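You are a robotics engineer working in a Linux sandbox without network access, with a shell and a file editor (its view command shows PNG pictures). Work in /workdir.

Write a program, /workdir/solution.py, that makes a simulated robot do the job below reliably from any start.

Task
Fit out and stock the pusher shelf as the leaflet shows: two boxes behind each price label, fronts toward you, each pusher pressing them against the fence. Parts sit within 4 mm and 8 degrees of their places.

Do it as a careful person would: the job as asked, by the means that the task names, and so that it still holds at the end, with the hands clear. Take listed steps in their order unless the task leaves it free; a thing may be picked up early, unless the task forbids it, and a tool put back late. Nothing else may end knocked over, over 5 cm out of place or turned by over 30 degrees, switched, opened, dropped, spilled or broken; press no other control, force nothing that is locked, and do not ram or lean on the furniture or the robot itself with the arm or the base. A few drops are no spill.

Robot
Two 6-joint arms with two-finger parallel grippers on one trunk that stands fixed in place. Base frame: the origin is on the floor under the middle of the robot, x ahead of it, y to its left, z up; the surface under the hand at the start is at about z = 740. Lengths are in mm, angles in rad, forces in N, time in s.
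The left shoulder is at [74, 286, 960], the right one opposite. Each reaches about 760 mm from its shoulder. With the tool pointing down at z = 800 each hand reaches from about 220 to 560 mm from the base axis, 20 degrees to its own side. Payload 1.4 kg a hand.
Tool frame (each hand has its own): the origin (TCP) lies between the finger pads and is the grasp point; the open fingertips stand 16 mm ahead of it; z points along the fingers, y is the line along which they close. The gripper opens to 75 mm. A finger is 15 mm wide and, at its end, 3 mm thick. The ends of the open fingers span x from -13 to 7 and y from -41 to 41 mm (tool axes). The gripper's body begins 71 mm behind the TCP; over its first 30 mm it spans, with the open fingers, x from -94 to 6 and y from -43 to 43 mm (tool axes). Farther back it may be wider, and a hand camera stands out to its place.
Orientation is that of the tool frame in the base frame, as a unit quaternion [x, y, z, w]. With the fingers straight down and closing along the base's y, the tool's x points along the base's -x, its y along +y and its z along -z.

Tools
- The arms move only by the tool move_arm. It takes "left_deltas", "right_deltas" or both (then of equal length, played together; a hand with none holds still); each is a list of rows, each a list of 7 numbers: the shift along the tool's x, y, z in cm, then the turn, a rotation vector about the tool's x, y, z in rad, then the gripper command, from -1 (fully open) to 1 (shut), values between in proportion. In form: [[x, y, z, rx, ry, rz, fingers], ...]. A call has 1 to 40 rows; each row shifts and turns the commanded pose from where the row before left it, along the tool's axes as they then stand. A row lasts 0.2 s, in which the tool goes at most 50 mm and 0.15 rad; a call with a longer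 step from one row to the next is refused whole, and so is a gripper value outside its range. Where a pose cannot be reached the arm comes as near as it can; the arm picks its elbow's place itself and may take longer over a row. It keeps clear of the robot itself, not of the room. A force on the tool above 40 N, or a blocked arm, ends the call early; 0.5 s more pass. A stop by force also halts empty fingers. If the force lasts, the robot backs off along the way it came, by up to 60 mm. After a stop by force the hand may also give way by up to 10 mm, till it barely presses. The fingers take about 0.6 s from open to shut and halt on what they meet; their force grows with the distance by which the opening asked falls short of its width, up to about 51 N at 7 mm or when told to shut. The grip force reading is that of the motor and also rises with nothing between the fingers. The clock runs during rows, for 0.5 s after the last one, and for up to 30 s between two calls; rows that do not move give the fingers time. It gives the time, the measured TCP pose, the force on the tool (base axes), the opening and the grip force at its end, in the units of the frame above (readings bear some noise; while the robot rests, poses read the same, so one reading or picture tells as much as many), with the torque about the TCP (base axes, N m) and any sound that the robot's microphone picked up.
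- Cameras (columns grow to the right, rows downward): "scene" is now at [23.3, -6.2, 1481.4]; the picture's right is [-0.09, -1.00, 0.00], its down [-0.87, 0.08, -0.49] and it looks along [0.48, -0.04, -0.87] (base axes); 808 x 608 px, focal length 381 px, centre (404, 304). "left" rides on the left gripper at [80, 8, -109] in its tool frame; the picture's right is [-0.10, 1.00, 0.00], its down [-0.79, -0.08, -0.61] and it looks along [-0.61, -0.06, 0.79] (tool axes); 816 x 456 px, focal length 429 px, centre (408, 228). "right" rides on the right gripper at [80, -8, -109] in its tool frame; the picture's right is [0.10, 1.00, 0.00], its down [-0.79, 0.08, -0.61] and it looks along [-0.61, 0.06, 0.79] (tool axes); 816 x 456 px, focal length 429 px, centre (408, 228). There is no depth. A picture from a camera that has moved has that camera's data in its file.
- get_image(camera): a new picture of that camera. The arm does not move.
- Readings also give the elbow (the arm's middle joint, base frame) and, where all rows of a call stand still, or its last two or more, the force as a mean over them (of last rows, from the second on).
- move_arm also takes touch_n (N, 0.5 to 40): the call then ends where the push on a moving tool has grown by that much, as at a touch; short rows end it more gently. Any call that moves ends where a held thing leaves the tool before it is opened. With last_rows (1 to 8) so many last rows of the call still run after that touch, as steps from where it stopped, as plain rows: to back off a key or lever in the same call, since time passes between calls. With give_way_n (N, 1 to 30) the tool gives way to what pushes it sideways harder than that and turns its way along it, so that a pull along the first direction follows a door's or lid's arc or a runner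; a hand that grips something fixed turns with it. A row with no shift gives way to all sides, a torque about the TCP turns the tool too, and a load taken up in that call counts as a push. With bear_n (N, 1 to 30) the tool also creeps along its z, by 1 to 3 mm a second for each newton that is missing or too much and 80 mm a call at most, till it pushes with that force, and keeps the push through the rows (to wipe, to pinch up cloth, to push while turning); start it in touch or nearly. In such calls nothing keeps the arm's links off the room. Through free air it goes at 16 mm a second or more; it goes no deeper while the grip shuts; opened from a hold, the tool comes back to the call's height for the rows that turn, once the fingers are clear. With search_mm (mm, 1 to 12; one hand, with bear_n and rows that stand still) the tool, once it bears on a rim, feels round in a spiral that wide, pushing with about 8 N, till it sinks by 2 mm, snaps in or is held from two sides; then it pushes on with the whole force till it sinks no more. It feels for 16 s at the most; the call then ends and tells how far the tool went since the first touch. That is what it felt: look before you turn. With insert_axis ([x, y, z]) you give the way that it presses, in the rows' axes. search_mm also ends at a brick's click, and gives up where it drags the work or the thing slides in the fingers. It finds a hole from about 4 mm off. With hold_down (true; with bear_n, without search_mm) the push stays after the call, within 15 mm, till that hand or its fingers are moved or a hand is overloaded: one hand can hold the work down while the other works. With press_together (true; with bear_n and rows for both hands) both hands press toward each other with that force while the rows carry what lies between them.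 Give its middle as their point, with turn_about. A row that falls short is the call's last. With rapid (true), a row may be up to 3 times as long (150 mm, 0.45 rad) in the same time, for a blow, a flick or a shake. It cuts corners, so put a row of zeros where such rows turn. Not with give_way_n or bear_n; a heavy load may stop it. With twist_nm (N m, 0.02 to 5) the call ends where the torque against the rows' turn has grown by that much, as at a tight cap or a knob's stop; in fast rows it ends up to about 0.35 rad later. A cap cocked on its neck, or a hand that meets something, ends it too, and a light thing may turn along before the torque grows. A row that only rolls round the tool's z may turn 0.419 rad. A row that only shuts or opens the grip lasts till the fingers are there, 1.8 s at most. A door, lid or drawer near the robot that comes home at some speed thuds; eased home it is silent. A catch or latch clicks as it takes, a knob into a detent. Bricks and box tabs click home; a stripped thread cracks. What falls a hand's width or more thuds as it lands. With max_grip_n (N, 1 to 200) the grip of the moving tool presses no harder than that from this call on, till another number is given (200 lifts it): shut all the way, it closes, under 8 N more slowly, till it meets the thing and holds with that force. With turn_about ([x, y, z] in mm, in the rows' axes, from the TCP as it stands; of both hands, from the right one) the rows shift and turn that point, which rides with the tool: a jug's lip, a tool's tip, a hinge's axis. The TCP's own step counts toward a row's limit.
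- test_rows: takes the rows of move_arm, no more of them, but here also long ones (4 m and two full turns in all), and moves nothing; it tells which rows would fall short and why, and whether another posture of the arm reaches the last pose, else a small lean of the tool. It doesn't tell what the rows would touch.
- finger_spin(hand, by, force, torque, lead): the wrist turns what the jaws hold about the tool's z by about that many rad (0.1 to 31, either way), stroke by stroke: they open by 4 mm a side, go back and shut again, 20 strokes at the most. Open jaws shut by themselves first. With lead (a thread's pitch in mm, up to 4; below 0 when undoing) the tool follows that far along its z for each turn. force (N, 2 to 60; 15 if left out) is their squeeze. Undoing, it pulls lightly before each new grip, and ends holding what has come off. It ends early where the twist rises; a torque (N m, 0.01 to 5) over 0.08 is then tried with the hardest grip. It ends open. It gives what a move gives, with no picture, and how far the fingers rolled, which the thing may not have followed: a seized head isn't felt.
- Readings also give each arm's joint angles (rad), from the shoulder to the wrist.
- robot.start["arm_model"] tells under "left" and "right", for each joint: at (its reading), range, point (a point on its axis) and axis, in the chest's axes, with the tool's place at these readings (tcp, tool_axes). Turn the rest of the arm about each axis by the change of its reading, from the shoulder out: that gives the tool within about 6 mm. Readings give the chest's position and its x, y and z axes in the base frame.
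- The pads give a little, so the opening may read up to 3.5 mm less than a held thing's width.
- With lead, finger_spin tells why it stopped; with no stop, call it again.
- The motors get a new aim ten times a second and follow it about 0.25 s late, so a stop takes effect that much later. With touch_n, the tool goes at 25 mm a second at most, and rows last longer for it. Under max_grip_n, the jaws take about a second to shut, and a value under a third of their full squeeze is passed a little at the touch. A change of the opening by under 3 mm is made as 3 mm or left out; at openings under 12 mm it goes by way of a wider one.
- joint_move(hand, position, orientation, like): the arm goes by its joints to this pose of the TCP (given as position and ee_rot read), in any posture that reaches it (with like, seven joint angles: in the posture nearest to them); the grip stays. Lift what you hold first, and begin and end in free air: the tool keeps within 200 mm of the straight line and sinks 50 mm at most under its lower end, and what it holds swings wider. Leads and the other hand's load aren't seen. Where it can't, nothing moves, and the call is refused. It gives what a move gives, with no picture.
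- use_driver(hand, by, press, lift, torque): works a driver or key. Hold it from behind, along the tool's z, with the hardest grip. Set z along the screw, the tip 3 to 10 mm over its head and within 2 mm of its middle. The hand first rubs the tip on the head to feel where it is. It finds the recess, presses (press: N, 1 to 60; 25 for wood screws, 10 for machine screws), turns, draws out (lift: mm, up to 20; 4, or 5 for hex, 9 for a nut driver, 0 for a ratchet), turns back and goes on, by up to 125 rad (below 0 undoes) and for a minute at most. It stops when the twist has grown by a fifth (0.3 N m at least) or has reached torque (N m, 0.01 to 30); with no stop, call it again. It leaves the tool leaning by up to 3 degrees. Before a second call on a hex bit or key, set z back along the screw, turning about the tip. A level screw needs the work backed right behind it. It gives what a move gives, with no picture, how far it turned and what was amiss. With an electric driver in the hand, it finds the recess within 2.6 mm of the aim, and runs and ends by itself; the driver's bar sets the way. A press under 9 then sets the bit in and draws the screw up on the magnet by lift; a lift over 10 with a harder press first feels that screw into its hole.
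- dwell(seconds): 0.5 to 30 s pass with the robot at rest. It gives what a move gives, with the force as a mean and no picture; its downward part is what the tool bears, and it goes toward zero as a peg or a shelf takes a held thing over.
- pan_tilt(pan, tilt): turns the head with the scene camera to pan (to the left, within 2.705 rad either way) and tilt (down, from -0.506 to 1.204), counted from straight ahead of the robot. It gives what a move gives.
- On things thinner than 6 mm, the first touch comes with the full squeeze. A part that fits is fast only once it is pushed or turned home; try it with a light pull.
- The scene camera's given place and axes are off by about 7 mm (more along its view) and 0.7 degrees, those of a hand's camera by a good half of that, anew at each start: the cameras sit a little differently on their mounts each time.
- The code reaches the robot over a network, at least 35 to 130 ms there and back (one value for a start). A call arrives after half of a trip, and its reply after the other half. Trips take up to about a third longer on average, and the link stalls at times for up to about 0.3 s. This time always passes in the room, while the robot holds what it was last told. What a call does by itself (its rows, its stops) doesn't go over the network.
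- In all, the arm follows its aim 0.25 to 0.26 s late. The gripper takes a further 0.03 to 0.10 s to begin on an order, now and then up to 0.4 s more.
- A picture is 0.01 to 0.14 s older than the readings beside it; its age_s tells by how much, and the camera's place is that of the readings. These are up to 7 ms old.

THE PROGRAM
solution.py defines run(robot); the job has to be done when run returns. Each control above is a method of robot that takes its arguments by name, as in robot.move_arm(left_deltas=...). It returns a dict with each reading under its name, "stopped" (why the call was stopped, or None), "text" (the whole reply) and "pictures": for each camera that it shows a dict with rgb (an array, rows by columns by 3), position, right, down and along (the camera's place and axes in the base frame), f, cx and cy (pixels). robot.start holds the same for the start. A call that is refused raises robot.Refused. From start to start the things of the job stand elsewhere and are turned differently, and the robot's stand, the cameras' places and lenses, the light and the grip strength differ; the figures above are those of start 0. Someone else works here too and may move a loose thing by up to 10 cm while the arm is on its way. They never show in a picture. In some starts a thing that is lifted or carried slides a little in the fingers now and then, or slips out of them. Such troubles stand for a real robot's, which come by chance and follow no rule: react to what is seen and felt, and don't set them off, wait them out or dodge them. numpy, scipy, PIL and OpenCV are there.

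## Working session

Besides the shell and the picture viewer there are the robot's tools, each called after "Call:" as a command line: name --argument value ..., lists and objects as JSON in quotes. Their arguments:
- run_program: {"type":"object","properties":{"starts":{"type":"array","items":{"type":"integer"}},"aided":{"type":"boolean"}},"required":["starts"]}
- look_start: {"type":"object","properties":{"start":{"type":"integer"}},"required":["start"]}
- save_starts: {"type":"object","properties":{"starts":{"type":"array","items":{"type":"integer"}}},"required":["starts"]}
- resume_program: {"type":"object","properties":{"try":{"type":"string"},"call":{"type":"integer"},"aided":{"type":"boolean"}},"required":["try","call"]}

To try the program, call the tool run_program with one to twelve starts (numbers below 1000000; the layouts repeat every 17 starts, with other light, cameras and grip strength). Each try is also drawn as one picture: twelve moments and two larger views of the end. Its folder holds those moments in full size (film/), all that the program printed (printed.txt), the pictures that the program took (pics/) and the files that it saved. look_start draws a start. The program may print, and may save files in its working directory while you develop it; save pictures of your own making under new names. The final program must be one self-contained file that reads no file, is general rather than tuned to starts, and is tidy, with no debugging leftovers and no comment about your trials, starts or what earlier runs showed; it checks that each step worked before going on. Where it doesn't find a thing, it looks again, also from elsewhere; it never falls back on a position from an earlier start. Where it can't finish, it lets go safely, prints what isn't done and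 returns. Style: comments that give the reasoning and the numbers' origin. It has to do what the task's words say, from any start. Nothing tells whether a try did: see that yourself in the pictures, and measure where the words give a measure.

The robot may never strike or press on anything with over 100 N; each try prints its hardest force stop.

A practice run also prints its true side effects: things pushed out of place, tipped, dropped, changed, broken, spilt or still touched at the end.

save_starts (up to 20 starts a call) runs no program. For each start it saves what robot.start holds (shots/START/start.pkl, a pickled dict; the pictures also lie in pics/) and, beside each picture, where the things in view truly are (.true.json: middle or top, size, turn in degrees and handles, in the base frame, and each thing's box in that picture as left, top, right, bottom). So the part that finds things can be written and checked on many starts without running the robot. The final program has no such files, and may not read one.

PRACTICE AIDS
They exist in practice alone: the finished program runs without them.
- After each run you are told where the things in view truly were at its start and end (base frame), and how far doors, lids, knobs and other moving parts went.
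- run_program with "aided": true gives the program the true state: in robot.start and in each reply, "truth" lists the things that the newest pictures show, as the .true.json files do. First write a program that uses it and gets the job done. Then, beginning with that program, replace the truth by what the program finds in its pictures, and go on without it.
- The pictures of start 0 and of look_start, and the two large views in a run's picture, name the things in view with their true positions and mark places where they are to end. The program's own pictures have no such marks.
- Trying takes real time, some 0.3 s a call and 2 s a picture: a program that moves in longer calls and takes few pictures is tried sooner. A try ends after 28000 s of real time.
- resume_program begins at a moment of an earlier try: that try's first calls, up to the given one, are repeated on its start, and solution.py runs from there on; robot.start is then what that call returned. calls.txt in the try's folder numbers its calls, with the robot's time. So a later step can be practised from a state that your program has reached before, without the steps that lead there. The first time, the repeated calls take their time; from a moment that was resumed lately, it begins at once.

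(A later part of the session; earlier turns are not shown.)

Call:
run_program --starts '[238,239,240,241,242,243,244,245,246,247,248,249]'

```text
start 238: the program ran to its end; ended at 1280 s after 623 calls; force stops 0; side effects: none; picture: runs/073_start238/film.png
truly, at the start (base frame, mm): shelf divider middle [461.0, -290.0, 773.0], turned -95.0 degrees; shelf divider middle [360.0, -353.0, 773.0], turned -80.0 degrees; shelf divider middle [430.0, -412.0, 773.0], turned -87.0 degrees; shelf divider middle [427.0, -508.0, 773.0], turned -80.0 degrees; front fence middle [381.0, -72.0, 763.0], turned -89.0 degrees; rose soap box middle [302.0, 168.0, 781.0], turned -88.0 degrees; rose soap box middle [491.0, 240.0, 781.0], turned -101.0 degrees; tea soap box middle [377.0, 250.0, 781.0], turned -82.0 degrees; tea soap box middle [641.0, 254.0, 781.0], turned 92.0 degrees; plaster box middle [431.0, 363.0, 785.0], turned -84.0 degrees; plaster box middle [555.0, 397.0, 785.0], turned -116.0 degrees; price strip middle [314.0, -143.0, 755.0], turned -95.0 degrees; right pusher middle [456.0, -176.0, 788.0], slid to -0.0 (shut 0.0, open 135.0); middle pusher middle [456.0, -76.0, 788.0], slid to -0.0 (shut 0.0, open 135.0); left pusher middle [456.0, 50.0, 788.0], slid to -0.0 (shut 0.0, open 135.0)
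truly, at the end (base frame, mm): shelf divider middle [530.0, -13.0, 783.0], turned -90.0 degrees; shelf divider middle [530.0, -213.0, 783.0], turned -90.0 degrees; shelf divider middle [530.0, -139.0, 783.0], turned -90.0 degrees; shelf divider middle [530.0, 113.0, 783.0], turned -90.0 degrees; front fence middle [411.0, -42.0, 769.0], turned -89.0 degrees; rose soap box middle [302.0, 168.0, 781.0], turned -88.0 degrees; rose soap box middle [491.0, 240.0, 781.0], turned -101.0 degrees; tea soap box middle [377.0, 250.0, 781.0], turned -82.0 degrees; tea soap box middle [641.0, 254.0, 781.0], turned 92.0 degrees; plaster box middle [431.0, 363.0, 785.0], turned -84.0 degrees; plaster box middle [555.0, 397.0, 785.0], turned -116.0 degrees; price strip middle [314.0, -143.0, 755.0], turned -95.0 degrees
truly, parts that move: right pusher slides from 0 (shut) to 135 (open) mm: -0 at the start, -0 to -0 on the way, -0 at the end; middle pusher slides from 0 (shut) to 135 (open) mm: -0 at the start, -0 to -0 on the way, -0 at the end; left pusher slides from 0 (shut) to 135 (open) mm: -0 at the start, -0 to -0 on the way, -0 at the end
fence: the fence has slipped out of the fingers
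fence: the fingers missed
fence: the fence is not where it was
fence: the fence is not where it was
looking round: not found standing on the table: fence
fence: the fence is not where it was
looking round: not found standing on the table: fence
fence: the fence is not where it was
fence: the fence is not where it was
looking round: not found standing on the table: fence
Not done: fence, price strip, lock the rose pusher, lock the tea pusher, lock the plaster pusher, front tea box, front plaster box, front rose box, back tea box, back plaster box, back rose box, release the rose pusher, release the tea pusher, release the plaster pusher

start 239: the program ran to its end; ended at 1382 s after 927 calls; force stops 0; side effects: none; picture: runs/073_start239/film.png
truly, at the start (base frame, mm): shelf divider middle [525.0, -135.0, 773.0], turned -105.0 degrees; shelf divider middle [586.0, -219.0, 773.0], turned -88.0 degrees; shelf divider middle [408.0, -242.0, 773.0], turned -68.0 degrees; shelf divider middle [585.0, -344.0, 773.0], turned -90.0 degrees; front fence middle [392.0, 151.0, 763.0], turned -87.0 degrees; rose soap box middle [369.0, 401.0, 781.0], turned -62.0 degrees; rose soap box middle [562.0, 401.0, 781.0], turned -89.0 degrees; tea soap box middle [470.0, 365.0, 781.0], turned -80.0 degrees; tea soap box middle [662.0, 416.0, 781.0], turned -60.0 degrees; plaster box middle [446.0, 546.0, 785.0], turned -114.0 degrees; plaster box middle [567.0, 565.0, 785.0], turned -87.0 degrees; price strip middle [334.0, 14.0, 755.0], turned 87.0 degrees; right pusher middle [506.0, -26.0, 788.0], slid to -0.0 (shut 0.0, open 135.0); middle pusher middle [506.0, 74.0, 788.0], slid to -0.0 (shut 0.0, open 135.0); left pusher middle [506.0, 200.0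, 788.0], slid to -0.0 (shut 0.0, open 135.0)
truly, at the end (base frame, mm): shelf divider middle [580.0, 263.0, 783.0], turned -90.0 degrees; shelf divider middle [580.0, -63.0, 783.0], turned -90.0 degrees; shelf divider middle [580.0, 137.0, 783.0], turned 90.0 degrees; shelf divider middle [580.0, 11.0, 783.0], turned -90.0 degrees; front fence middle [486.0, 99.0, 773.0], turned 90.0 degrees; rose soap box middle [509.0, 200.0, 803.0], turned -90.0 degrees; rose soap box middle [552.0, 202.0, 803.0], turned -90.0 degrees; tea soap box middle [509.0, 72.0, 803.0], turned -90.0 degrees; tea soap box middle [551.0, 76.0, 803.0], turned -90.0 degrees; plaster box middle [508.0, -27.0, 807.0], turned -90.0 degrees; plaster box middle [548.0, -24.0, 807.0], turned -90.0 degrees; price strip middle [465.0, 100.0, 765.0], turned -90.0 degrees
truly, parts that move: right pusher slides from 0 (shut) to 135 (open) mm: -0 at the start, -0 to 134.9 on the way, 72.4 at the end; middle pusher slides from 0 (shut) to 135 (open) mm: -0 at the start, -0 to 135 on the way, 76.5 at the end; left pusher slides from 0 (shut) to 135 (open) mm: -0 at the start, -0 to 135 on the way, 76.5 at the end
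The shelf is fitted out and stocked.

start 240: the program ran to its end; ended at 1529 s after 996 calls; force stops 0; side effects: none; picture: runs/073_start240/film.png
truly, at the start (base frame, mm): shelf divider middle [433.0, -164.0, 773.0], turned -87.0 degrees; shelf divider middle [300.0, -256.0, 773.0], turned -102.0 degrees; shelf divider middle [502.0, -287.0, 773.0], turned -92.0 degrees; shelf divider middle [508.0, -402.0, 773.0], turned -114.0 degrees; front fence middle [296.0, 124.0, 763.0], turned -87.0 degrees; rose soap box middle [269.0, 379.0, 781.0], turned -89.0 degrees; rose soap box middle [441.0, 330.0, 781.0], turned -83.0 degrees; tea soap box middle [359.0, 316.0, 781.0], turned -88.0 degrees; tea soap box middle [553.0, 352.0, 781.0], turned -92.0 degrees; plaster box middle [362.0, 482.0, 785.0], turned -91.0 degrees; plaster box middle [485.0, 474.0, 785.0], turned -94.0 degrees; price strip middle [235.0, -26.0, 755.0], turned -89.0 degrees; right pusher middle [406.0, -76.0, 788.0], slid to -0.0 (shut 0.0, open 135.0); left pusher middle [406.0, 150.0, 788.0], slid to -0.0 (shut 0.0, open 135.0); middle pusher middle [406.0, 24.0, 788.0], slid to -0.0 (shut 0.0, open 135.0); leaflet middle [737.0, -17.0, 873.0], turned -89.0 degrees
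truly, at the end (base frame, mm): shelf divider middle [480.0, 213.0, 783.0], turned -90.0 degrees; shelf divider middle [480.0, -113.0, 783.0], turned -90.0 degrees; shelf divider middle [480.0, -39.0, 783.0], turned -90.0 degrees; shelf divider middle [481.0, 87.0, 783.0], turned -90.0 degrees; front fence middle [386.0, 49.0, 773.0], turned -90.0 degrees; rose soap box middle [451.0, 150.0, 803.0], turned -90.0 degrees; rose soap box middle [409.0, 151.0, 803.0], turned -90.0 degrees; tea soap box middle [409.0, 22.0, 803.0], turned -90.0 degrees; tea soap box middle [451.0, 22.0, 803.0], turned -90.0 degrees; plaster box middle [405.0, -78.0, 809.0], turned -90.0 degrees; plaster box middle [445.0, -76.0, 813.0], turned -90.0 degrees; price strip middle [365.0, 49.0, 765.0], turned -90.0 degrees
truly, parts that move: right pusher slides from 0 (shut) to 135 (open) mm: -0 at the start, -0 to 134.9 on the way, 72 at the end; left pusher slides from 0 (shut) to 135 (open) mm: -0 at the start, -0 to 135 on the way, 76.5 at the end; middle pusher slides from 0 (shut) to 135 (open) mm: -0 at the start, -0 to 135 on the way, 76.5 at the end
front rose box: the rose has slipped out of the fingers
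front rose box: the rose has swung round in the fingers
release the plaster pusher: the boxes have not moved up to the fence
release the plaster pusher: the boxes have not moved up to the fence
release the plaster pusher: the boxes have not moved up to the fence
release the plaster pusher: the boxes have not moved up to the fence
The shelf is fitted out and stocked.

start 241: the program ran to its end; ended at 1602 s after 1010 calls; force stops 0; side effects: none; picture: runs/073_start241/film.png
truly, at the start (base frame, mm): shelf divider middle [545.0, -296.0, 773.0], turned -85.0 degrees; shelf divider middle [365.0, -318.0, 773.0], turned -98.0 degrees; shelf divider middle [412.0, -394.0, 773.0], turned -86.0 degrees; shelf divider middle [379.0, -481.0, 773.0], turned -80.0 degrees; front fence middle [351.0, -8.0, 763.0], turned -89.0 degrees; rose soap box middle [329.0, 241.0, 781.0], turned -94.0 degrees; rose soap box middle [525.0, 220.0, 781.0], turned -95.0 degrees; tea soap box middle [418.0, 240.0, 781.0], turned -114.0 degrees; tea soap box middle [657.0, 222.0, 781.0], turned -121.0 degrees; plaster box middle [411.0, 422.0, 785.0], turned -75.0 degrees; plaster box middle [530.0, 347.0, 785.0], turned 21.0 degrees; price strip middle [268.0, 162.0, 755.0], turned 90.0 degrees; right pusher middle [456.0, -176.0, 788.0], slid to -0.0 (shut 0.0, open 135.0); middle pusher middle [456.0, -76.0, 788.0], slid to -0.0 (shut 0.0, open 135.0); left pusher middle [456.0, 50.0, 788.0], slid to -0.0 (shut 0.0, open 135.0)
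truly, at the end (base frame, mm): shelf divider middle [530.0, -13.0, 783.0], turned -90.0 degrees; shelf divider middle [530.0, -214.0, 783.0], turned -90.0 degrees; shelf divider middle [530.0, -140.0, 783.0], turned -90.0 degrees; shelf divider middle [530.0, 113.0, 783.0], turned -90.0 degrees; front fence middle [436.0, -51.0, 773.0], turned -90.0 degrees; rose soap box middle [460.0, 50.0, 803.0], turned -90.0 degrees; rose soap box middle [502.0, 51.0, 803.0], turned -90.0 degrees; tea soap box middle [460.0, -75.0, 803.0], turned -90.0 degrees; tea soap box middle [502.0, -74.0, 803.0], turned -90.0 degrees; plaster box middle [458.0, -177.0, 807.0], turned -90.0 degrees; plaster box middle [498.0, -178.0, 807.0], turned -90.0 degrees; price strip middle [415.0, -49.0, 765.0], turned -90.0 degrees
truly, parts that move: right pusher slides from 0 (shut) to 135 (open) mm: -0 at the start, -0 to 134.6 on the way, 72.4 at the end; middle pusher slides from 0 (shut) to 135 (open) mm: -0 at the start, -0 to 135 on the way, 76.5 at the end; left pusher slides from 0 (shut) to 135 (open) mm: -0 at the start, -0 to 134.9 on the way, 76.5 at the end
fence: the fence did not go down
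back plaster box: the plaster has swung round in the fingers
The shelf is fitted out and stocked.

start 242: the program ran to its end; ended at 1355 s after 894 calls; force stops 0; side effects: none; picture: runs/073_start242/film.png
truly, at the start (base frame, mm): shelf divider middle [497.0, -237.0, 773.0], turned -86.0 degrees; shelf divider middle [379.0, -295.0, 773.0], turned -85.0 degrees; shelf divider middle [375.0, -359.0, 773.0], turned -76.0 degrees; shelf divider middle [570.0, -402.0, 773.0], turned -102.0 degrees; front fence middle [356.0, -29.0, 763.0], turned -86.0 degrees; rose soap box middle [310.0, 300.0, 781.0], turned -89.0 degrees; rose soap box middle [507.0, 259.0, 781.0], turned -97.0 degrees; tea soap box middle [429.0, 261.0, 781.0], turned -77.0 degrees; tea soap box middle [601.0, 355.0, 781.0], turned -77.0 degrees; plaster box middle [436.0, 406.0, 785.0], turned -96.0 degrees; plaster box middle [518.0, 384.0, 785.0], turned -62.0 degrees; price strip middle [288.0, 6.0, 755.0], turned -94.0 degrees; right pusher middle [456.0, -126.0, 788.0], slid to -0.0 (shut 0.0, open 135.0); middle pusher middle [456.0, -26.0, 788.0], slid to -0.0 (shut 0.0, open 135.0); left pusher middle [456.0, 100.0, 788.0], slid to -0.0 (shut 0.0, open 135.0)
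truly, at the end (base frame, mm): shelf divider middle [529.0, -89.0, 783.0], turned -90.0 degrees; shelf divider middle [529.0, -163.0, 783.0], turned -90.0 degrees; shelf divider middle [530.0, 163.0, 783.0], turned 90.0 degrees; shelf divider middle [530.0, 37.0, 783.0], turned -90.0 degrees; front fence middle [436.0, -1.0, 773.0], turned -90.0 degrees; rose soap box middle [502.0, 101.0, 803.0], turned -90.0 degrees; rose soap box middle [459.0, 99.0, 803.0], turned -90.0 degrees; tea soap box middle [459.0, -27.0, 803.0], turned -90.0 degrees; tea soap box middle [501.0, -24.0, 803.0], turned -90.0 degrees; plaster box middle [498.0, -123.0, 807.0], turned -90.0 degrees; plaster box middle [458.0, -124.0, 807.0], turned -90.0 degrees; price strip middle [415.0, 0.0, 765.0], turned -90.0 degrees
truly, parts that move: right pusher slides from 0 (shut) to 135 (open) mm: -0 at the start, -0 to 135 on the way, 72.4 at the end; middle pusher slides from 0 (shut) to 135 (open) mm: -0 at the start, -0 to 135 on the way, 76.5 at the end; left pusher slides from 0 (shut) to 135 (open) mm: -0 at the start, -0 to 135 on the way, 76.5 at the end
The shelf is fitted out and stocked.

start 243: the program ran to its end; ended at 1533 s after 932 calls; force stops 0; side effects: none; picture: runs/073_start243/film.png
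truly, at the start (base frame, mm): shelf divider middle [566.0, -184.0, 773.0], turned -104.0 degrees; shelf divider middle [432.0, -254.0, 773.0], turned -97.0 degrees; shelf divider middle [526.0, -300.0, 773.0], turned -90.0 degrees; shelf divider middle [605.0, -410.0, 773.0], turned -96.0 degrees; front fence middle [384.0, -28.0, 763.0], turned -90.0 degrees; rose soap box middle [367.0, 363.0, 781.0], turned -85.0 degrees; rose soap box middle [559.0, 319.0, 781.0], turned 91.0 degrees; tea soap box middle [448.0, 318.0, 781.0], turned -93.0 degrees; tea soap box middle [670.0, 322.0, 781.0], turned -82.0 degrees; plaster box middle [437.0, 506.0, 785.0], turned -78.0 degrees; plaster box middle [631.0, 444.0, 785.0], turned -91.0 degrees; price strip middle [323.0, 117.0, 755.0], turned 84.0 degrees; left pusher middle [506.0, 150.0, 788.0], slid to -0.0 (shut 0.0, open 135.0); middle pusher middle [506.0, 24.0, 788.0], slid to -0.0 (shut 0.0, open 135.0); right pusher middle [506.0, -76.0, 788.0], slid to -0.0 (shut 0.0, open 135.0)
truly, at the end (base frame, mm): shelf divider middle [580.0, -114.0, 783.0], turned -90.0 degrees; shelf divider middle [580.0, 213.0, 783.0], turned 90.0 degrees; shelf divider middle [580.0, -39.0, 783.0], turned -90.0 degrees; shelf divider middle [580.0, 87.0, 783.0], turned -90.0 degrees; front fence middle [486.0, 49.0, 773.0], turned 90.0 degrees; rose soap box middle [510.0, 150.0, 803.0], turned -90.0 degrees; rose soap box middle [552.0, 153.0, 803.0], turned -90.0 degrees; tea soap box middle [509.0, 24.0, 803.0], turned -90.0 degrees; tea soap box middle [551.0, 23.0, 803.0], turned -90.0 degrees; plaster box middle [508.0, -77.0, 807.0], turned -90.0 degrees; plaster box middle [548.0, -77.0, 807.0], turned -90.0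 degrees; price strip middle [465.0, 50.0, 765.0], turned -90.0 degrees
truly, parts that move: left pusher slides from 0 (shut) to 135 (open) mm: -0 at the start, -0 to 134.9 on the way, 76.5 at the end; middle pusher slides from 0 (shut) to 135 (open) mm: -0 at the start, -0 to 135 on the way, 76.5 at the end; right pusher slides from 0 (shut) to 135 (open) mm: -0 at the start, -0 to 135 on the way, 72.4 at the end
back rose box: the rose is not where it was
The shelf is fitted out and stocked.

start 244: the program ran to its end; ended at 1344 s after 866 calls; force stops 0; side effects: none; picture: runs/073_start244/film.png
truly, at the start (base frame, mm): shelf divider middle [426.0, -339.0, 773.0], turned -88.0 degrees; shelf divider middle [415.0, -406.0, 773.0], turned -91.0 degrees; shelf divider middle [501.0, -449.0, 773.0], turned -89.0 degrees; shelf divider middle [408.0, -548.0, 773.0], turned -101.0 degrees; front fence middle [371.0, -85.0, 763.0], turned -95.0 degrees; rose soap box middle [356.0, 204.0, 781.0], turned -90.0 degrees; rose soap box middle [491.0, 166.0, 781.0], turned -94.0 degrees; tea soap box middle [428.0, 206.0, 781.0], turned -90.0 degrees; tea soap box middle [596.0, 205.0, 781.0], turned 68.0 degrees; plaster box middle [435.0, 356.0, 785.0], turned -76.0 degrees; plaster box middle [621.0, 337.0, 785.0], turned -100.0 degrees; price strip middle [327.0, -62.0, 755.0], turned -90.0 degrees; right pusher middle [456.0, -226.0, 788.0], slid to -0.0 (shut 0.0, open 135.0); middle pusher middle [456.0, -126.0, 788.0], slid to -0.0 (shut 0.0, open 135.0); left pusher middle [456.0, 0.0, 788.0], slid to -0.0 (shut 0.0, open 135.0); leaflet middle [762.0, -232.0, 873.0], turned -104.0 degrees
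truly, at the end (base frame, mm): shelf divider middle [530.0, -263.0, 783.0], turned -90.0 degrees; shelf divider middle [530.0, -190.0, 783.0], turned -90.0 degrees; shelf divider middle [530.0, 63.0, 783.0], turned -90.0 degrees; shelf divider middle [530.0, -63.0, 783.0], turned -90.0 degrees; front fence middle [436.0, -101.0, 773.0], turned -90.0 degrees; rose soap box middle [502.0, 2.0, 803.0], turned -90.0 degrees; rose soap box middle [460.0, 0.0, 803.0], turned -90.0 degrees; tea soap box middle [459.0, -129.0, 803.0], turned -90.0 degrees; tea soap box middle [502.0, -125.0, 803.0], turned -90.0 degrees; plaster box middle [458.0, -227.0, 807.0], turned -90.0 degrees; plaster box middle [498.0, -226.0, 807.0], turned -90.0 degrees; price strip middle [415.0, -100.0, 765.0], turned -90.0 degrees
truly, parts that move: right pusher slides from 0 (shut) to 135 (open) mm: -0 at the start, -0 to 135 on the way, 72.4 at the end; middle pusher slides from 0 (shut) to 135 (open) mm: -0 at the start, -0 to 135 on the way, 76.5 at the end; left pusher slides from 0 (shut) to 135 (open) mm: -0 at the start, -0 to 135 on the way, 76.5 at the end
front rose box: the way leads out of reach
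The shelf is fitted out and stocked.

start 245: the program ran to its end; ended at 1698 s after 1121 calls; force stops 0; side effects: none; picture: runs/073_start245/film.png
truly, at the start (base frame, mm): shelf divider middle [576.0, -231.0, 773.0], turned -79.0 degrees; shelf divider middle [571.0, -309.0, 773.0], turned -94.0 degrees; shelf divider middle [472.0, -359.0, 773.0], turned -92.0 degrees; shelf divider middle [530.0, -443.0, 773.0], turned -66.0 degrees; front fence middle [426.0, -33.0, 763.0], turned -92.0 degrees; rose soap box middle [359.0, 276.0, 781.0], turned -76.0 degrees; rose soap box middle [536.0, 297.0, 781.0], turned -83.0 degrees; tea soap box middle [445.0, 286.0, 781.0], turned -80.0 degrees; tea soap box middle [709.0, 312.0, 781.0], turned -117.0 degrees; plaster box middle [399.0, 421.0, 785.0], turned -89.0 degrees; plaster box middle [579.0, 429.0, 785.0], turned -95.0 degrees; price strip middle [337.0, -26.0, 755.0], turned 87.0 degrees; left pusher middle [506.0, 100.0, 788.0], slid to -0.0 (shut 0.0, open 135.0); middle pusher middle [506.0, -26.0, 788.0], slid to -0.0 (shut 0.0, open 135.0); right pusher middle [506.0, -126.0, 788.0], slid to -0.0 (shut 0.0, open 135.0)
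truly, at the end (base frame, mm): shelf divider middle [580.0, -163.0, 783.0], turned -90.0 degrees; shelf divider middle [580.0, -89.0, 783.0], turned -90.0 degrees; shelf divider middle [580.0, 163.0, 783.0], turned 90.0 degrees; shelf divider middle [580.0, 37.0, 783.0], turned -90.0 degrees; front fence middle [486.0, -1.0, 773.0], turned -90.0 degrees; rose soap box middle [509.0, 100.0, 803.0], turned -90.0 degrees; rose soap box middle [551.0, 98.0, 803.0], turned -90.0 degrees; tea soap box middle [509.0, -25.0, 803.0], turned -90.0 degrees; tea soap box middle [552.0, -29.0, 803.0], turned -90.0 degrees; plaster box middle [508.0, -128.0, 807.0], turned -90.0 degrees; plaster box middle [548.0, -124.0, 807.0], turned -90.0 degrees; price strip middle [465.0, 0.0, 765.0], turned -90.0 degrees
truly, parts that move: left pusher slides from 0 (shut) to 135 (open) mm: -0 at the start, -0 to 135 on the way, 76.5 at the end; middle pusher slides from 0 (shut) to 135 (open) mm: -0 at the start, -0 to 134.9 on the way, 76.5 at the end; right pusher slides from 0 (shut) to 135 (open) mm: -0 at the start, -0 to 134.9 on the way, 72.4 at the end
fence: the fence does not sit right
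back plaster box: the fingers met something
back plaster box: the plaster has swung round in the fingers
back rose box: the rose has swung round in the fingers
The shelf is fitted out and stocked.

start 246: the program ran to its end; ended at 1157 s after 788 calls; force stops 0; side effects: none; picture: runs/073_start246/film.png
truly, at the start (base frame, mm): shelf divider middle [410.0, -288.0, 773.0], turned -76.0 degrees; shelf divider middle [415.0, -355.0, 773.0], turned -83.0 degrees; shelf divider middle [385.0, -421.0, 773.0], turned -95.0 degrees; shelf divider middle [524.0, -506.0, 773.0], turned -95.0 degrees; front fence middle [311.0, -70.0, 763.0], turned -95.0 degrees; rose soap box middle [269.0, 175.0, 781.0], turned 18.0 degrees; rose soap box middle [439.0, 220.0, 781.0], turned -82.0 degrees; tea soap box middle [370.0, 235.0, 781.0], turned -88.0 degrees; tea soap box middle [552.0, 225.0, 781.0], turned 29.0 degrees; plaster box middle [297.0, 292.0, 785.0], turned -67.0 degrees; plaster box middle [531.0, 331.0, 785.0], turned 66.0 degrees; price strip middle [263.0, -75.0, 755.0], turned -92.0 degrees; right pusher middle [406.0, -176.0, 788.0], slid to -0.0 (shut 0.0, open 135.0); left pusher middle [406.0, 50.0, 788.0], slid to -0.0 (shut 0.0, open 135.0); middle pusher middle [406.0, -76.0, 788.0], slid to -0.0 (shut 0.0, open 135.0)
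truly, at the end (base frame, mm): shelf divider middle [480.0, -213.0, 783.0], turned -90.0 degrees; shelf divider middle [480.0, -13.0, 783.0], turned -90.0 degrees; shelf divider middle [479.0, -139.0, 783.0], turned -90.0 degrees; shelf divider middle [480.0, 113.0, 783.0], turned -90.0 degrees; front fence middle [386.0, -51.0, 773.0], turned -90.0 degrees; rose soap box middle [409.0, 50.0, 803.0], turned -90.0 degrees; rose soap box middle [452.0, 49.0, 803.0], turned -90.0 degrees; tea soap box middle [451.0, -74.0, 803.0], turned -90.0 degrees; tea soap box middle [409.0, -75.0, 803.0], turned -90.0 degrees; plaster box middle [448.0, -178.0, 807.0], turned -90.0 degrees; plaster box middle [408.0, -176.0, 807.0], turned -90.0 degrees; price strip middle [365.0, -50.0, 765.0], turned -90.0 degrees
truly, parts that move: right pusher slides from 0 (shut) to 135 (open) mm: -0 at the start, -0 to 134.9 on the way, 72.4 at the end; left pusher slides from 0 (shut) to 135 (open) mm: -0 at the start, -0 to 135 on the way, 76.5 at the end; middle pusher slides from 0 (shut) to 135 (open) mm: -0 at the start, -0 to 135 on the way, 76.5 at the end
The shelf is fitted out and stocked.

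start 247: the program ran to its end; ended at 1443 s after 965 calls; force stops 0; side effects: none; picture: runs/073_start247/film.png
truly, at the start (base frame, mm): shelf divider middle [435.0, -228.0, 773.0], turned -98.0 degrees; shelf divider middle [441.0, -289.0, 773.0], turned -91.0 degrees; shelf divider middle [342.0, -354.0, 773.0], turned -99.0 degrees; shelf divider middle [450.0, -465.0, 773.0], turned -122.0 degrees; front fence middle [316.0, -29.0, 763.0], turned -90.0 degrees; rose soap box middle [271.0, 301.0, 781.0], turned -94.0 degrees; rose soap box middle [443.0, 293.0, 781.0], turned 120.0 degrees; tea soap box middle [346.0, 292.0, 781.0], turned 94.0 degrees; tea soap box middle [600.0, 311.0, 781.0], turned -75.0 degrees; plaster box middle [290.0, 445.0, 785.0], turned -90.0 degrees; plaster box middle [571.0, 448.0, 785.0], turned -55.0 degrees; price strip middle [239.0, -61.0, 755.0], turned 86.0 degrees; right pusher middle [406.0, -126.0, 788.0], slid to -0.0 (shut 0.0, open 135.0); left pusher middle [406.0, 100.0, 788.0], slid to -0.0 (shut 0.0, open 135.0); middle pusher middle [406.0, -26.0, 788.0], slid to -0.0 (shut 0.0, open 135.0)
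truly, at the end (base frame, mm): shelf divider middle [480.0, -163.0, 783.0], turned -90.0 degrees; shelf divider middle [480.0, -89.0, 783.0], turned -90.0 degrees; shelf divider middle [480.0, 163.0, 783.0], turned 90.0 degrees; shelf divider middle [480.0, 37.0, 783.0], turned -90.0 degrees; front fence middle [386.0, -1.0, 773.0], turned -90.0 degrees; rose soap box middle [410.0, 98.0, 803.0], turned -90.0 degrees; rose soap box middle [452.0, 100.0, 803.0], turned -90.0 degrees; tea soap box middle [409.0, -29.0, 803.0], turned -90.0 degrees; tea soap box middle [451.0, -27.0, 803.0], turned -90.0 degrees; plaster box middle [408.0, -127.0, 807.0], turned -90.0 degrees; plaster box middle [448.0, -124.0, 807.0], turned -90.0 degrees; price strip middle [365.0, 0.0, 765.0], turned -90.0 degrees
truly, parts that move: right pusher slides from 0 (shut) to 135 (open) mm: -0 at the start, -0 to 135 on the way, 72.4 at the end; left pusher slides from 0 (shut) to 135 (open) mm: -0 at the start, -0 to 134.9 on the way, 76.5 at the end; middle pusher slides from 0 (shut) to 135 (open) mm: -0 at the start, -0 to 135 on the way, 76.5 at the end
front rose box: the rose has swung round in the fingers
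back tea box: the tea has slipped out of the fingers
The shelf is fitted out and stocked.

start 248: the program ran to its end; ended at 1330 s after 895 calls; force stops 0; side effects: none; picture: runs/073_start248/film.png
truly, at the start (base frame, mm): shelf divider middle [469.0, -314.0, 773.0], turned -94.0 degrees; shelf divider middle [527.0, -397.0, 773.0], turned -72.0 degrees; shelf divider middle [494.0, -476.0, 773.0], turned -88.0 degrees; shelf divider middle [559.0, -563.0, 773.0], turned -70.0 degrees; front fence middle [406.0, -99.0, 763.0], turned -82.0 degrees; rose soap box middle [378.0, 149.0, 781.0], turned -106.0 degrees; rose soap box middle [552.0, 197.0, 781.0], turned -80.0 degrees; tea soap box middle [469.0, 182.0, 781.0], turned -94.0 degrees; tea soap box middle [651.0, 233.0, 781.0], turned 94.0 degrees; plaster box middle [469.0, 351.0, 785.0], turned 169.0 degrees; plaster box middle [562.0, 340.0, 785.0], turned -98.0 degrees; price strip middle [325.0, -217.0, 755.0], turned 88.0 degrees; right pusher middle [506.0, -226.0, 788.0], slid to -0.0 (shut 0.0, open 135.0); middle pusher middle [506.0, -126.0, 788.0], slid to -0.0 (shut 0.0, open 135.0); left pusher middle [506.0, 0.0, 788.0], slid to -0.0 (shut 0.0, open 135.0)
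truly, at the end (base frame, mm): shelf divider middle [580.0, -190.0, 783.0], turned -90.0 degrees; shelf divider middle [580.0, 63.0, 783.0], turned -90.0 degrees; shelf divider middle [580.0, -64.0, 783.0], turned -90.0 degrees; shelf divider middle [580.0, -263.0, 783.0], turned -90.0 degrees; front fence middle [486.0, -101.0, 773.0], turned -90.0 degrees; rose soap box middle [509.0, -1.0, 803.0], turned -90.0 degrees; rose soap box middle [552.0, -3.0, 803.0], turned -90.0 degrees; tea soap box middle [509.0, -127.0, 803.0], turned -90.0 degrees; tea soap box middle [551.0, -128.0, 803.0], turned -90.0 degrees; plaster box middle [508.0, -229.0, 807.0], turned -90.0 degrees; plaster box middle [548.0, -226.0, 807.0], turned -90.0 degrees; price strip middle [465.0, -100.0, 765.0], turned -90.0 degrees
truly, parts that move: right pusher slides from 0 (shut) to 135 (open) mm: -0 at the start, -0 to 135 on the way, 72.4 at the end; middle pusher slides from 0 (shut) to 135 (open) mm: -0 at the start, -0 to 135 on the way, 76.5 at the end; left pusher slides from 0 (shut) to 135 (open) mm: -0 at the start, -0 to 134.9 on the way, 76.5 at the end
The shelf is fitted out and stocked.

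start 249: the program ran to its end; ended at 1015 s after 565 calls; force stops 0; side effects: none; picture: runs/073_start249/film.png
truly, at the start (base frame, mm): shelf divider middle [460.0, -208.0, 773.0], turned -92.0 degrees; shelf divider middle [495.0, -247.0, 773.0], turned -93.0 degrees; shelf divider middle [452.0, -305.0, 773.0], turned -102.0 degrees; shelf divider middle [505.0, -381.0, 773.0], turned -99.0 degrees; front fence middle [407.0, 22.0, 763.0], turned -85.0 degrees; rose soap box middle [364.0, 312.0, 781.0], turned -105.0 degrees; rose soap box middle [548.0, 319.0, 781.0], turned -96.0 degrees; tea soap box middle [455.0, 323.0, 781.0], turned -75.0 degrees; tea soap box middle [668.0, 318.0, 781.0], turned -13.0 degrees; plaster box middle [365.0, 475.0, 785.0], turned -60.0 degrees; plaster box middle [534.0, 455.0, 785.0], turned -63.0 degrees; price strip middle [332.0, 39.0, 755.0], turned -91.0 degrees
truly, at the end (base frame, mm): shelf divider middle [580.0, -113.0, 783.0], turned -90.0 degrees; shelf divider middle [580.0, 87.0, 783.0], turned 90.0 degrees; shelf divider middle [580.0, 213.0, 783.0], turned 90.0 degrees; shelf divider middle [580.0, -39.0, 783.0], turned -90.0 degrees; front fence middle [466.0, 49.0, 769.0], turned -91.0 degrees; rose soap box middle [364.0, 312.0, 781.0], turned -105.0 degrees; rose soap box middle [548.0, 319.0, 781.0], turned -96.0 degrees; tea soap box middle [455.0, 323.0, 781.0], turned -75.0 degrees; tea soap box middle [668.0, 318.0, 781.0], turned -13.0 degrees; plaster box middle [365.0, 475.0, 785.0], turned -60.0 degrees; plaster box middle [534.0, 455.0, 785.0], turned -63.0 degrees; price strip middle [332.0, 39.0, 755.0], turned -91.0 degrees
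truly, parts that move: left pusher slides from 0 (shut) to 135 (open) mm: -0 at the start, -0 to -0 on the way, -0 at the end; middle pusher slides from 0 (shut) to 135 (open) mm: -0 at the start, -0 to -0 on the way, -0 at the end; right pusher slides from 0 (shut) to 135 (open) mm: -0 at the start, -0 to -0 on the way, -0 at the end
fence: the fence has slipped out of the fingers
looking round: not found standing on the table: fence
looking round: not found standing on the table: fence
looking round: not found standing on the table: fence
Not done: fence, price strip, lock the rose pusher, lock the tea pusher, lock the plaster pusher, front tea box, front plaster box, front rose box, back tea box, back plaster box, back rose box, release the rose pusher, release the tea pusher, release the plaster pusher
```

View /workdir/runs/073_start238/film.png

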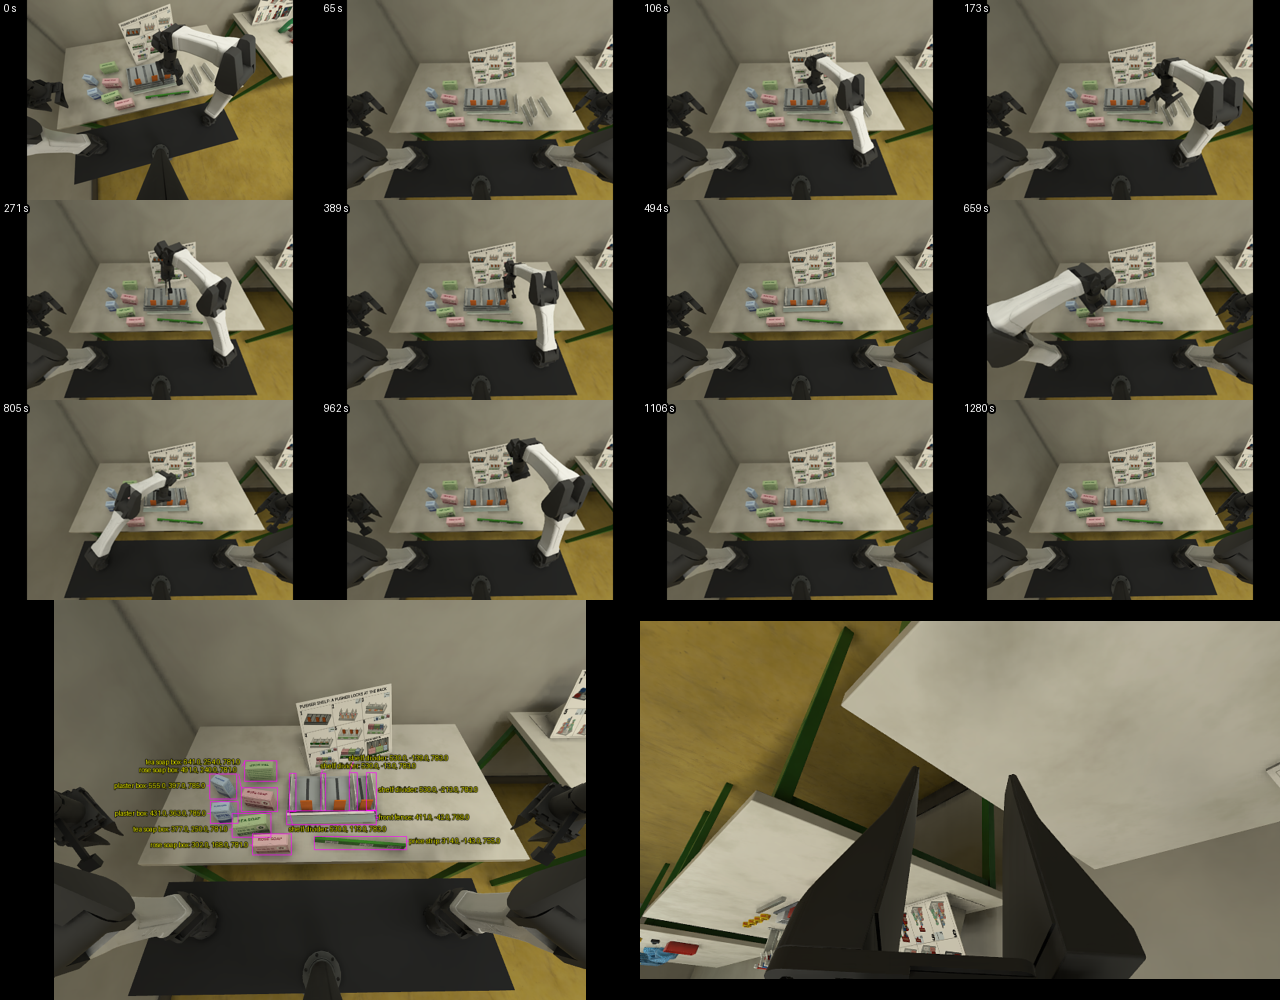

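View /workdir/runs/073_start249/film.png

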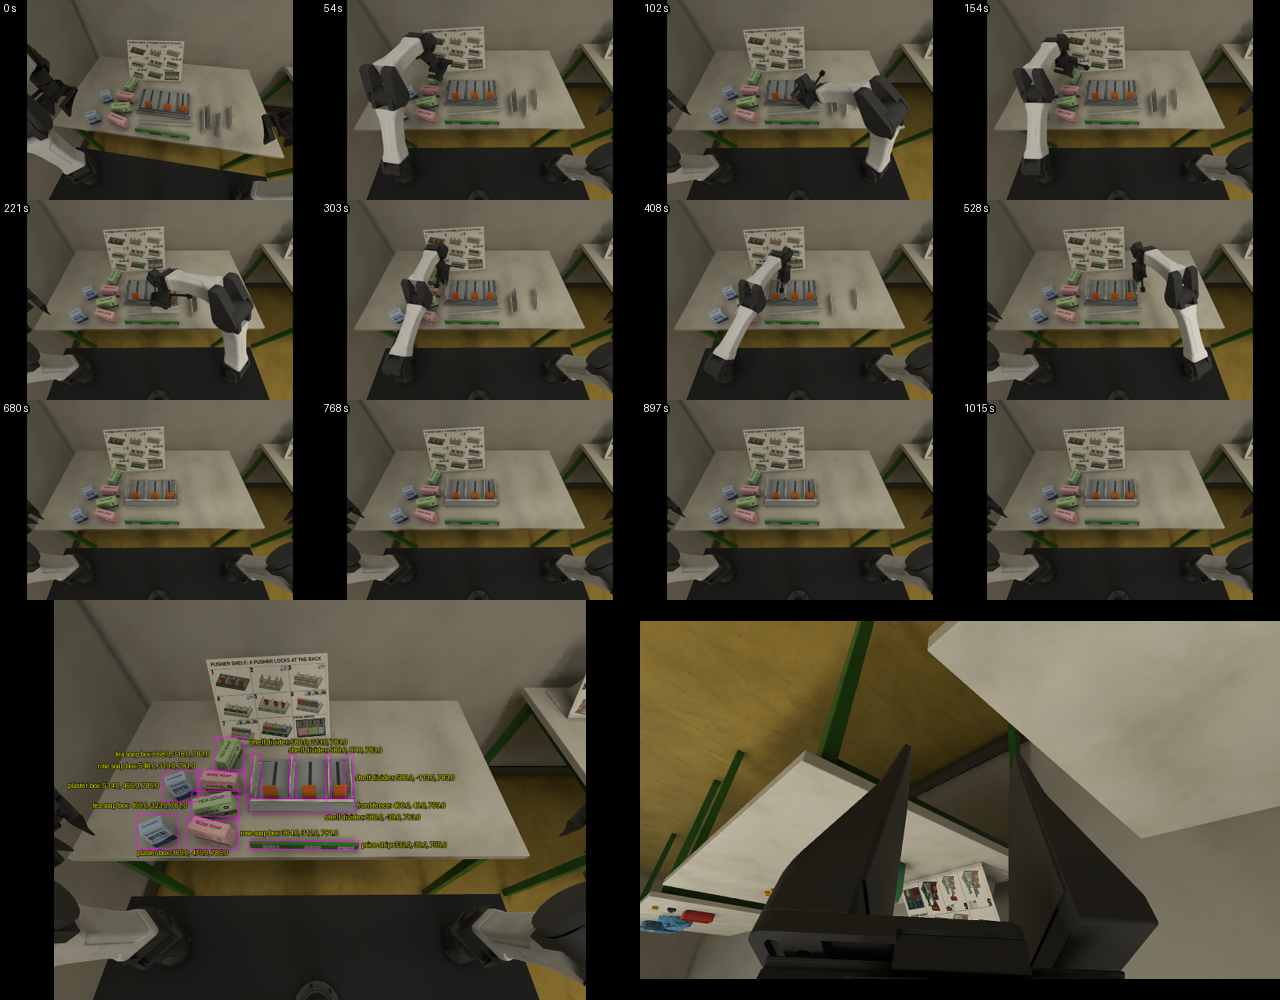

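View /workdir/runs/073_start240/film.png

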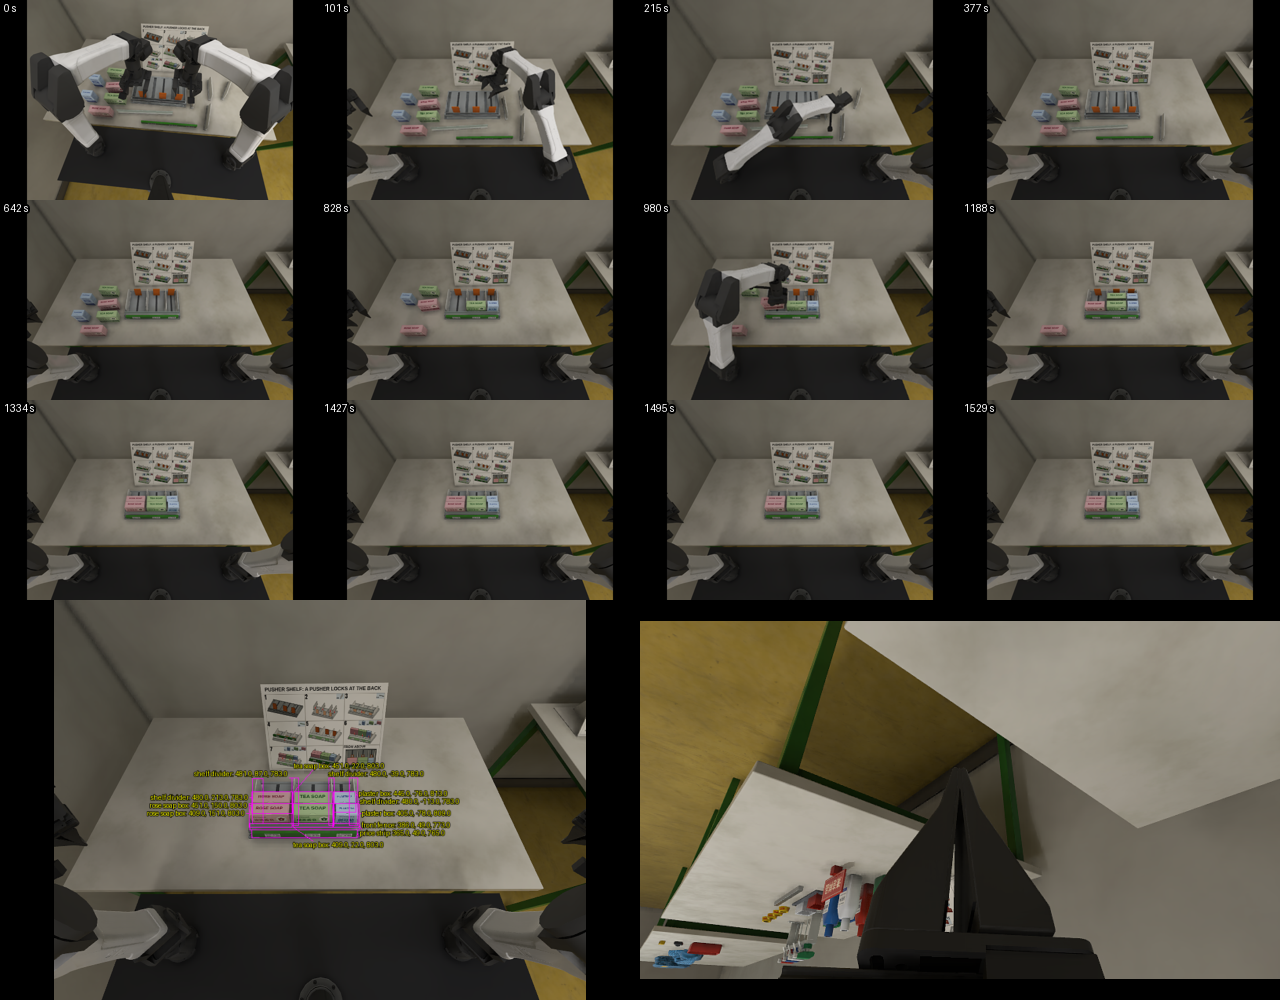

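```bash
cd /workdir && ls -t dev | head -30; for f in $(ls -t dev/*.py | head -12); do echo "== $f"; head -3 $f | cut -c1-160; done; for r in 238 249; do echo $r; grep -n "get_image" runs/073_start$r/calls.txt | wc -l; ls runs/073_start$r/pics/*_scene.png | sed 's/.*\///' | tr '\n' ' '; done
```

```text
lib.py
lone.py
knockover.py
lying.py
hovermiss.py
knock.py
untilback.py
falseflat.py
stance3.py
stance2.py
dropfence.py
log.py
seated4.py
untilfence.py
fencefind.py
relcfg.py
relprobe2.py
relprobe3.py
lockmargin.py
relprobe.py
closed.py
margin.py
plansim.py
shove3.py
gives.py
pecks.py
shove2.py
gives2.py
flip.py
groove3.py
== dev/lib.py
"""Fit out and stock the pusher shelf.

The leaflet's steps: four dividers, the fence, the price strip, the pushers back until they lock,
== dev/lone.py
exec(open('/workdir/dev/data.py').read())
OUT=[]
def note(*a):
== dev/knockover.py

# ---- for a try resumed after the front row: knocks the front boxes on their backs, one after another
class Done(Exception): pass
== dev/lying.py
exec(open('/workdir/dev/data.py').read())
def test(w,arms,pic,tag,T=None):
    v=View(pic); v.hidden=v.cover(STAND[:1]+[s for a in arms for s in a.solids()],3)
== dev/hovermiss.py
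exec(open('/workdir/dev/feet.py').read().split("def cases")[0])
rows=[]
for run in sorted(glob.glob(sys.argv[1])):
== dev/knock.py
exec(open('/workdir/dev/feet.py').read().split("def cases")[0])
L=looks('/workdir/runs/065_start223')
call=int(sys.argv[1]); l=[l for l in L if l['call']>=call][0]
== dev/untilback.py

# ---- ends after the first try at the back tea box
class Done(Exception): pass
== dev/falseflat.py

# ---- the first survey takes the standing fence for a fallen one
class Done(Exception): pass
== dev/stance3.py
exec(open('/workdir/dev/stance2.py').read().split("if __name__")[0])
for run,l,v,t,things in cases(sys.argv[1]):
    shelf=things[0]; others=[u for u in things if u is not t]
== dev/stance2.py
exec(open('/workdir/dev/feet.py').read().split("def cases")[0])
def cases(pattern):
    for run in sorted(glob.glob(pattern)):
== dev/dropfence.py

# ---- lets the fence go at a random moment of its carry, again and again
import random
== dev/log.py

# ---- logging for practice runs
LOG = open("log.txt", "w", buffering=1)
238
128
000_scene.png 007_scene.png 064_scene.png 165_scene.png 203_scene.png 242_scene.png 297_scene.png 323_scene.png 350_scene.png 374_scene.png 391_scene.png 462_scene.png 487_scene.png 558_scene.png 578_scene.png 600_scene.png 249
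104
000_scene.png 008_scene.png 072_scene.png 155_scene.png 204_scene.png 235_scene.png 281_scene.png 326_scene.png 379_scene.png 406_scene.png 487_scene.png 552_scene.png 
```

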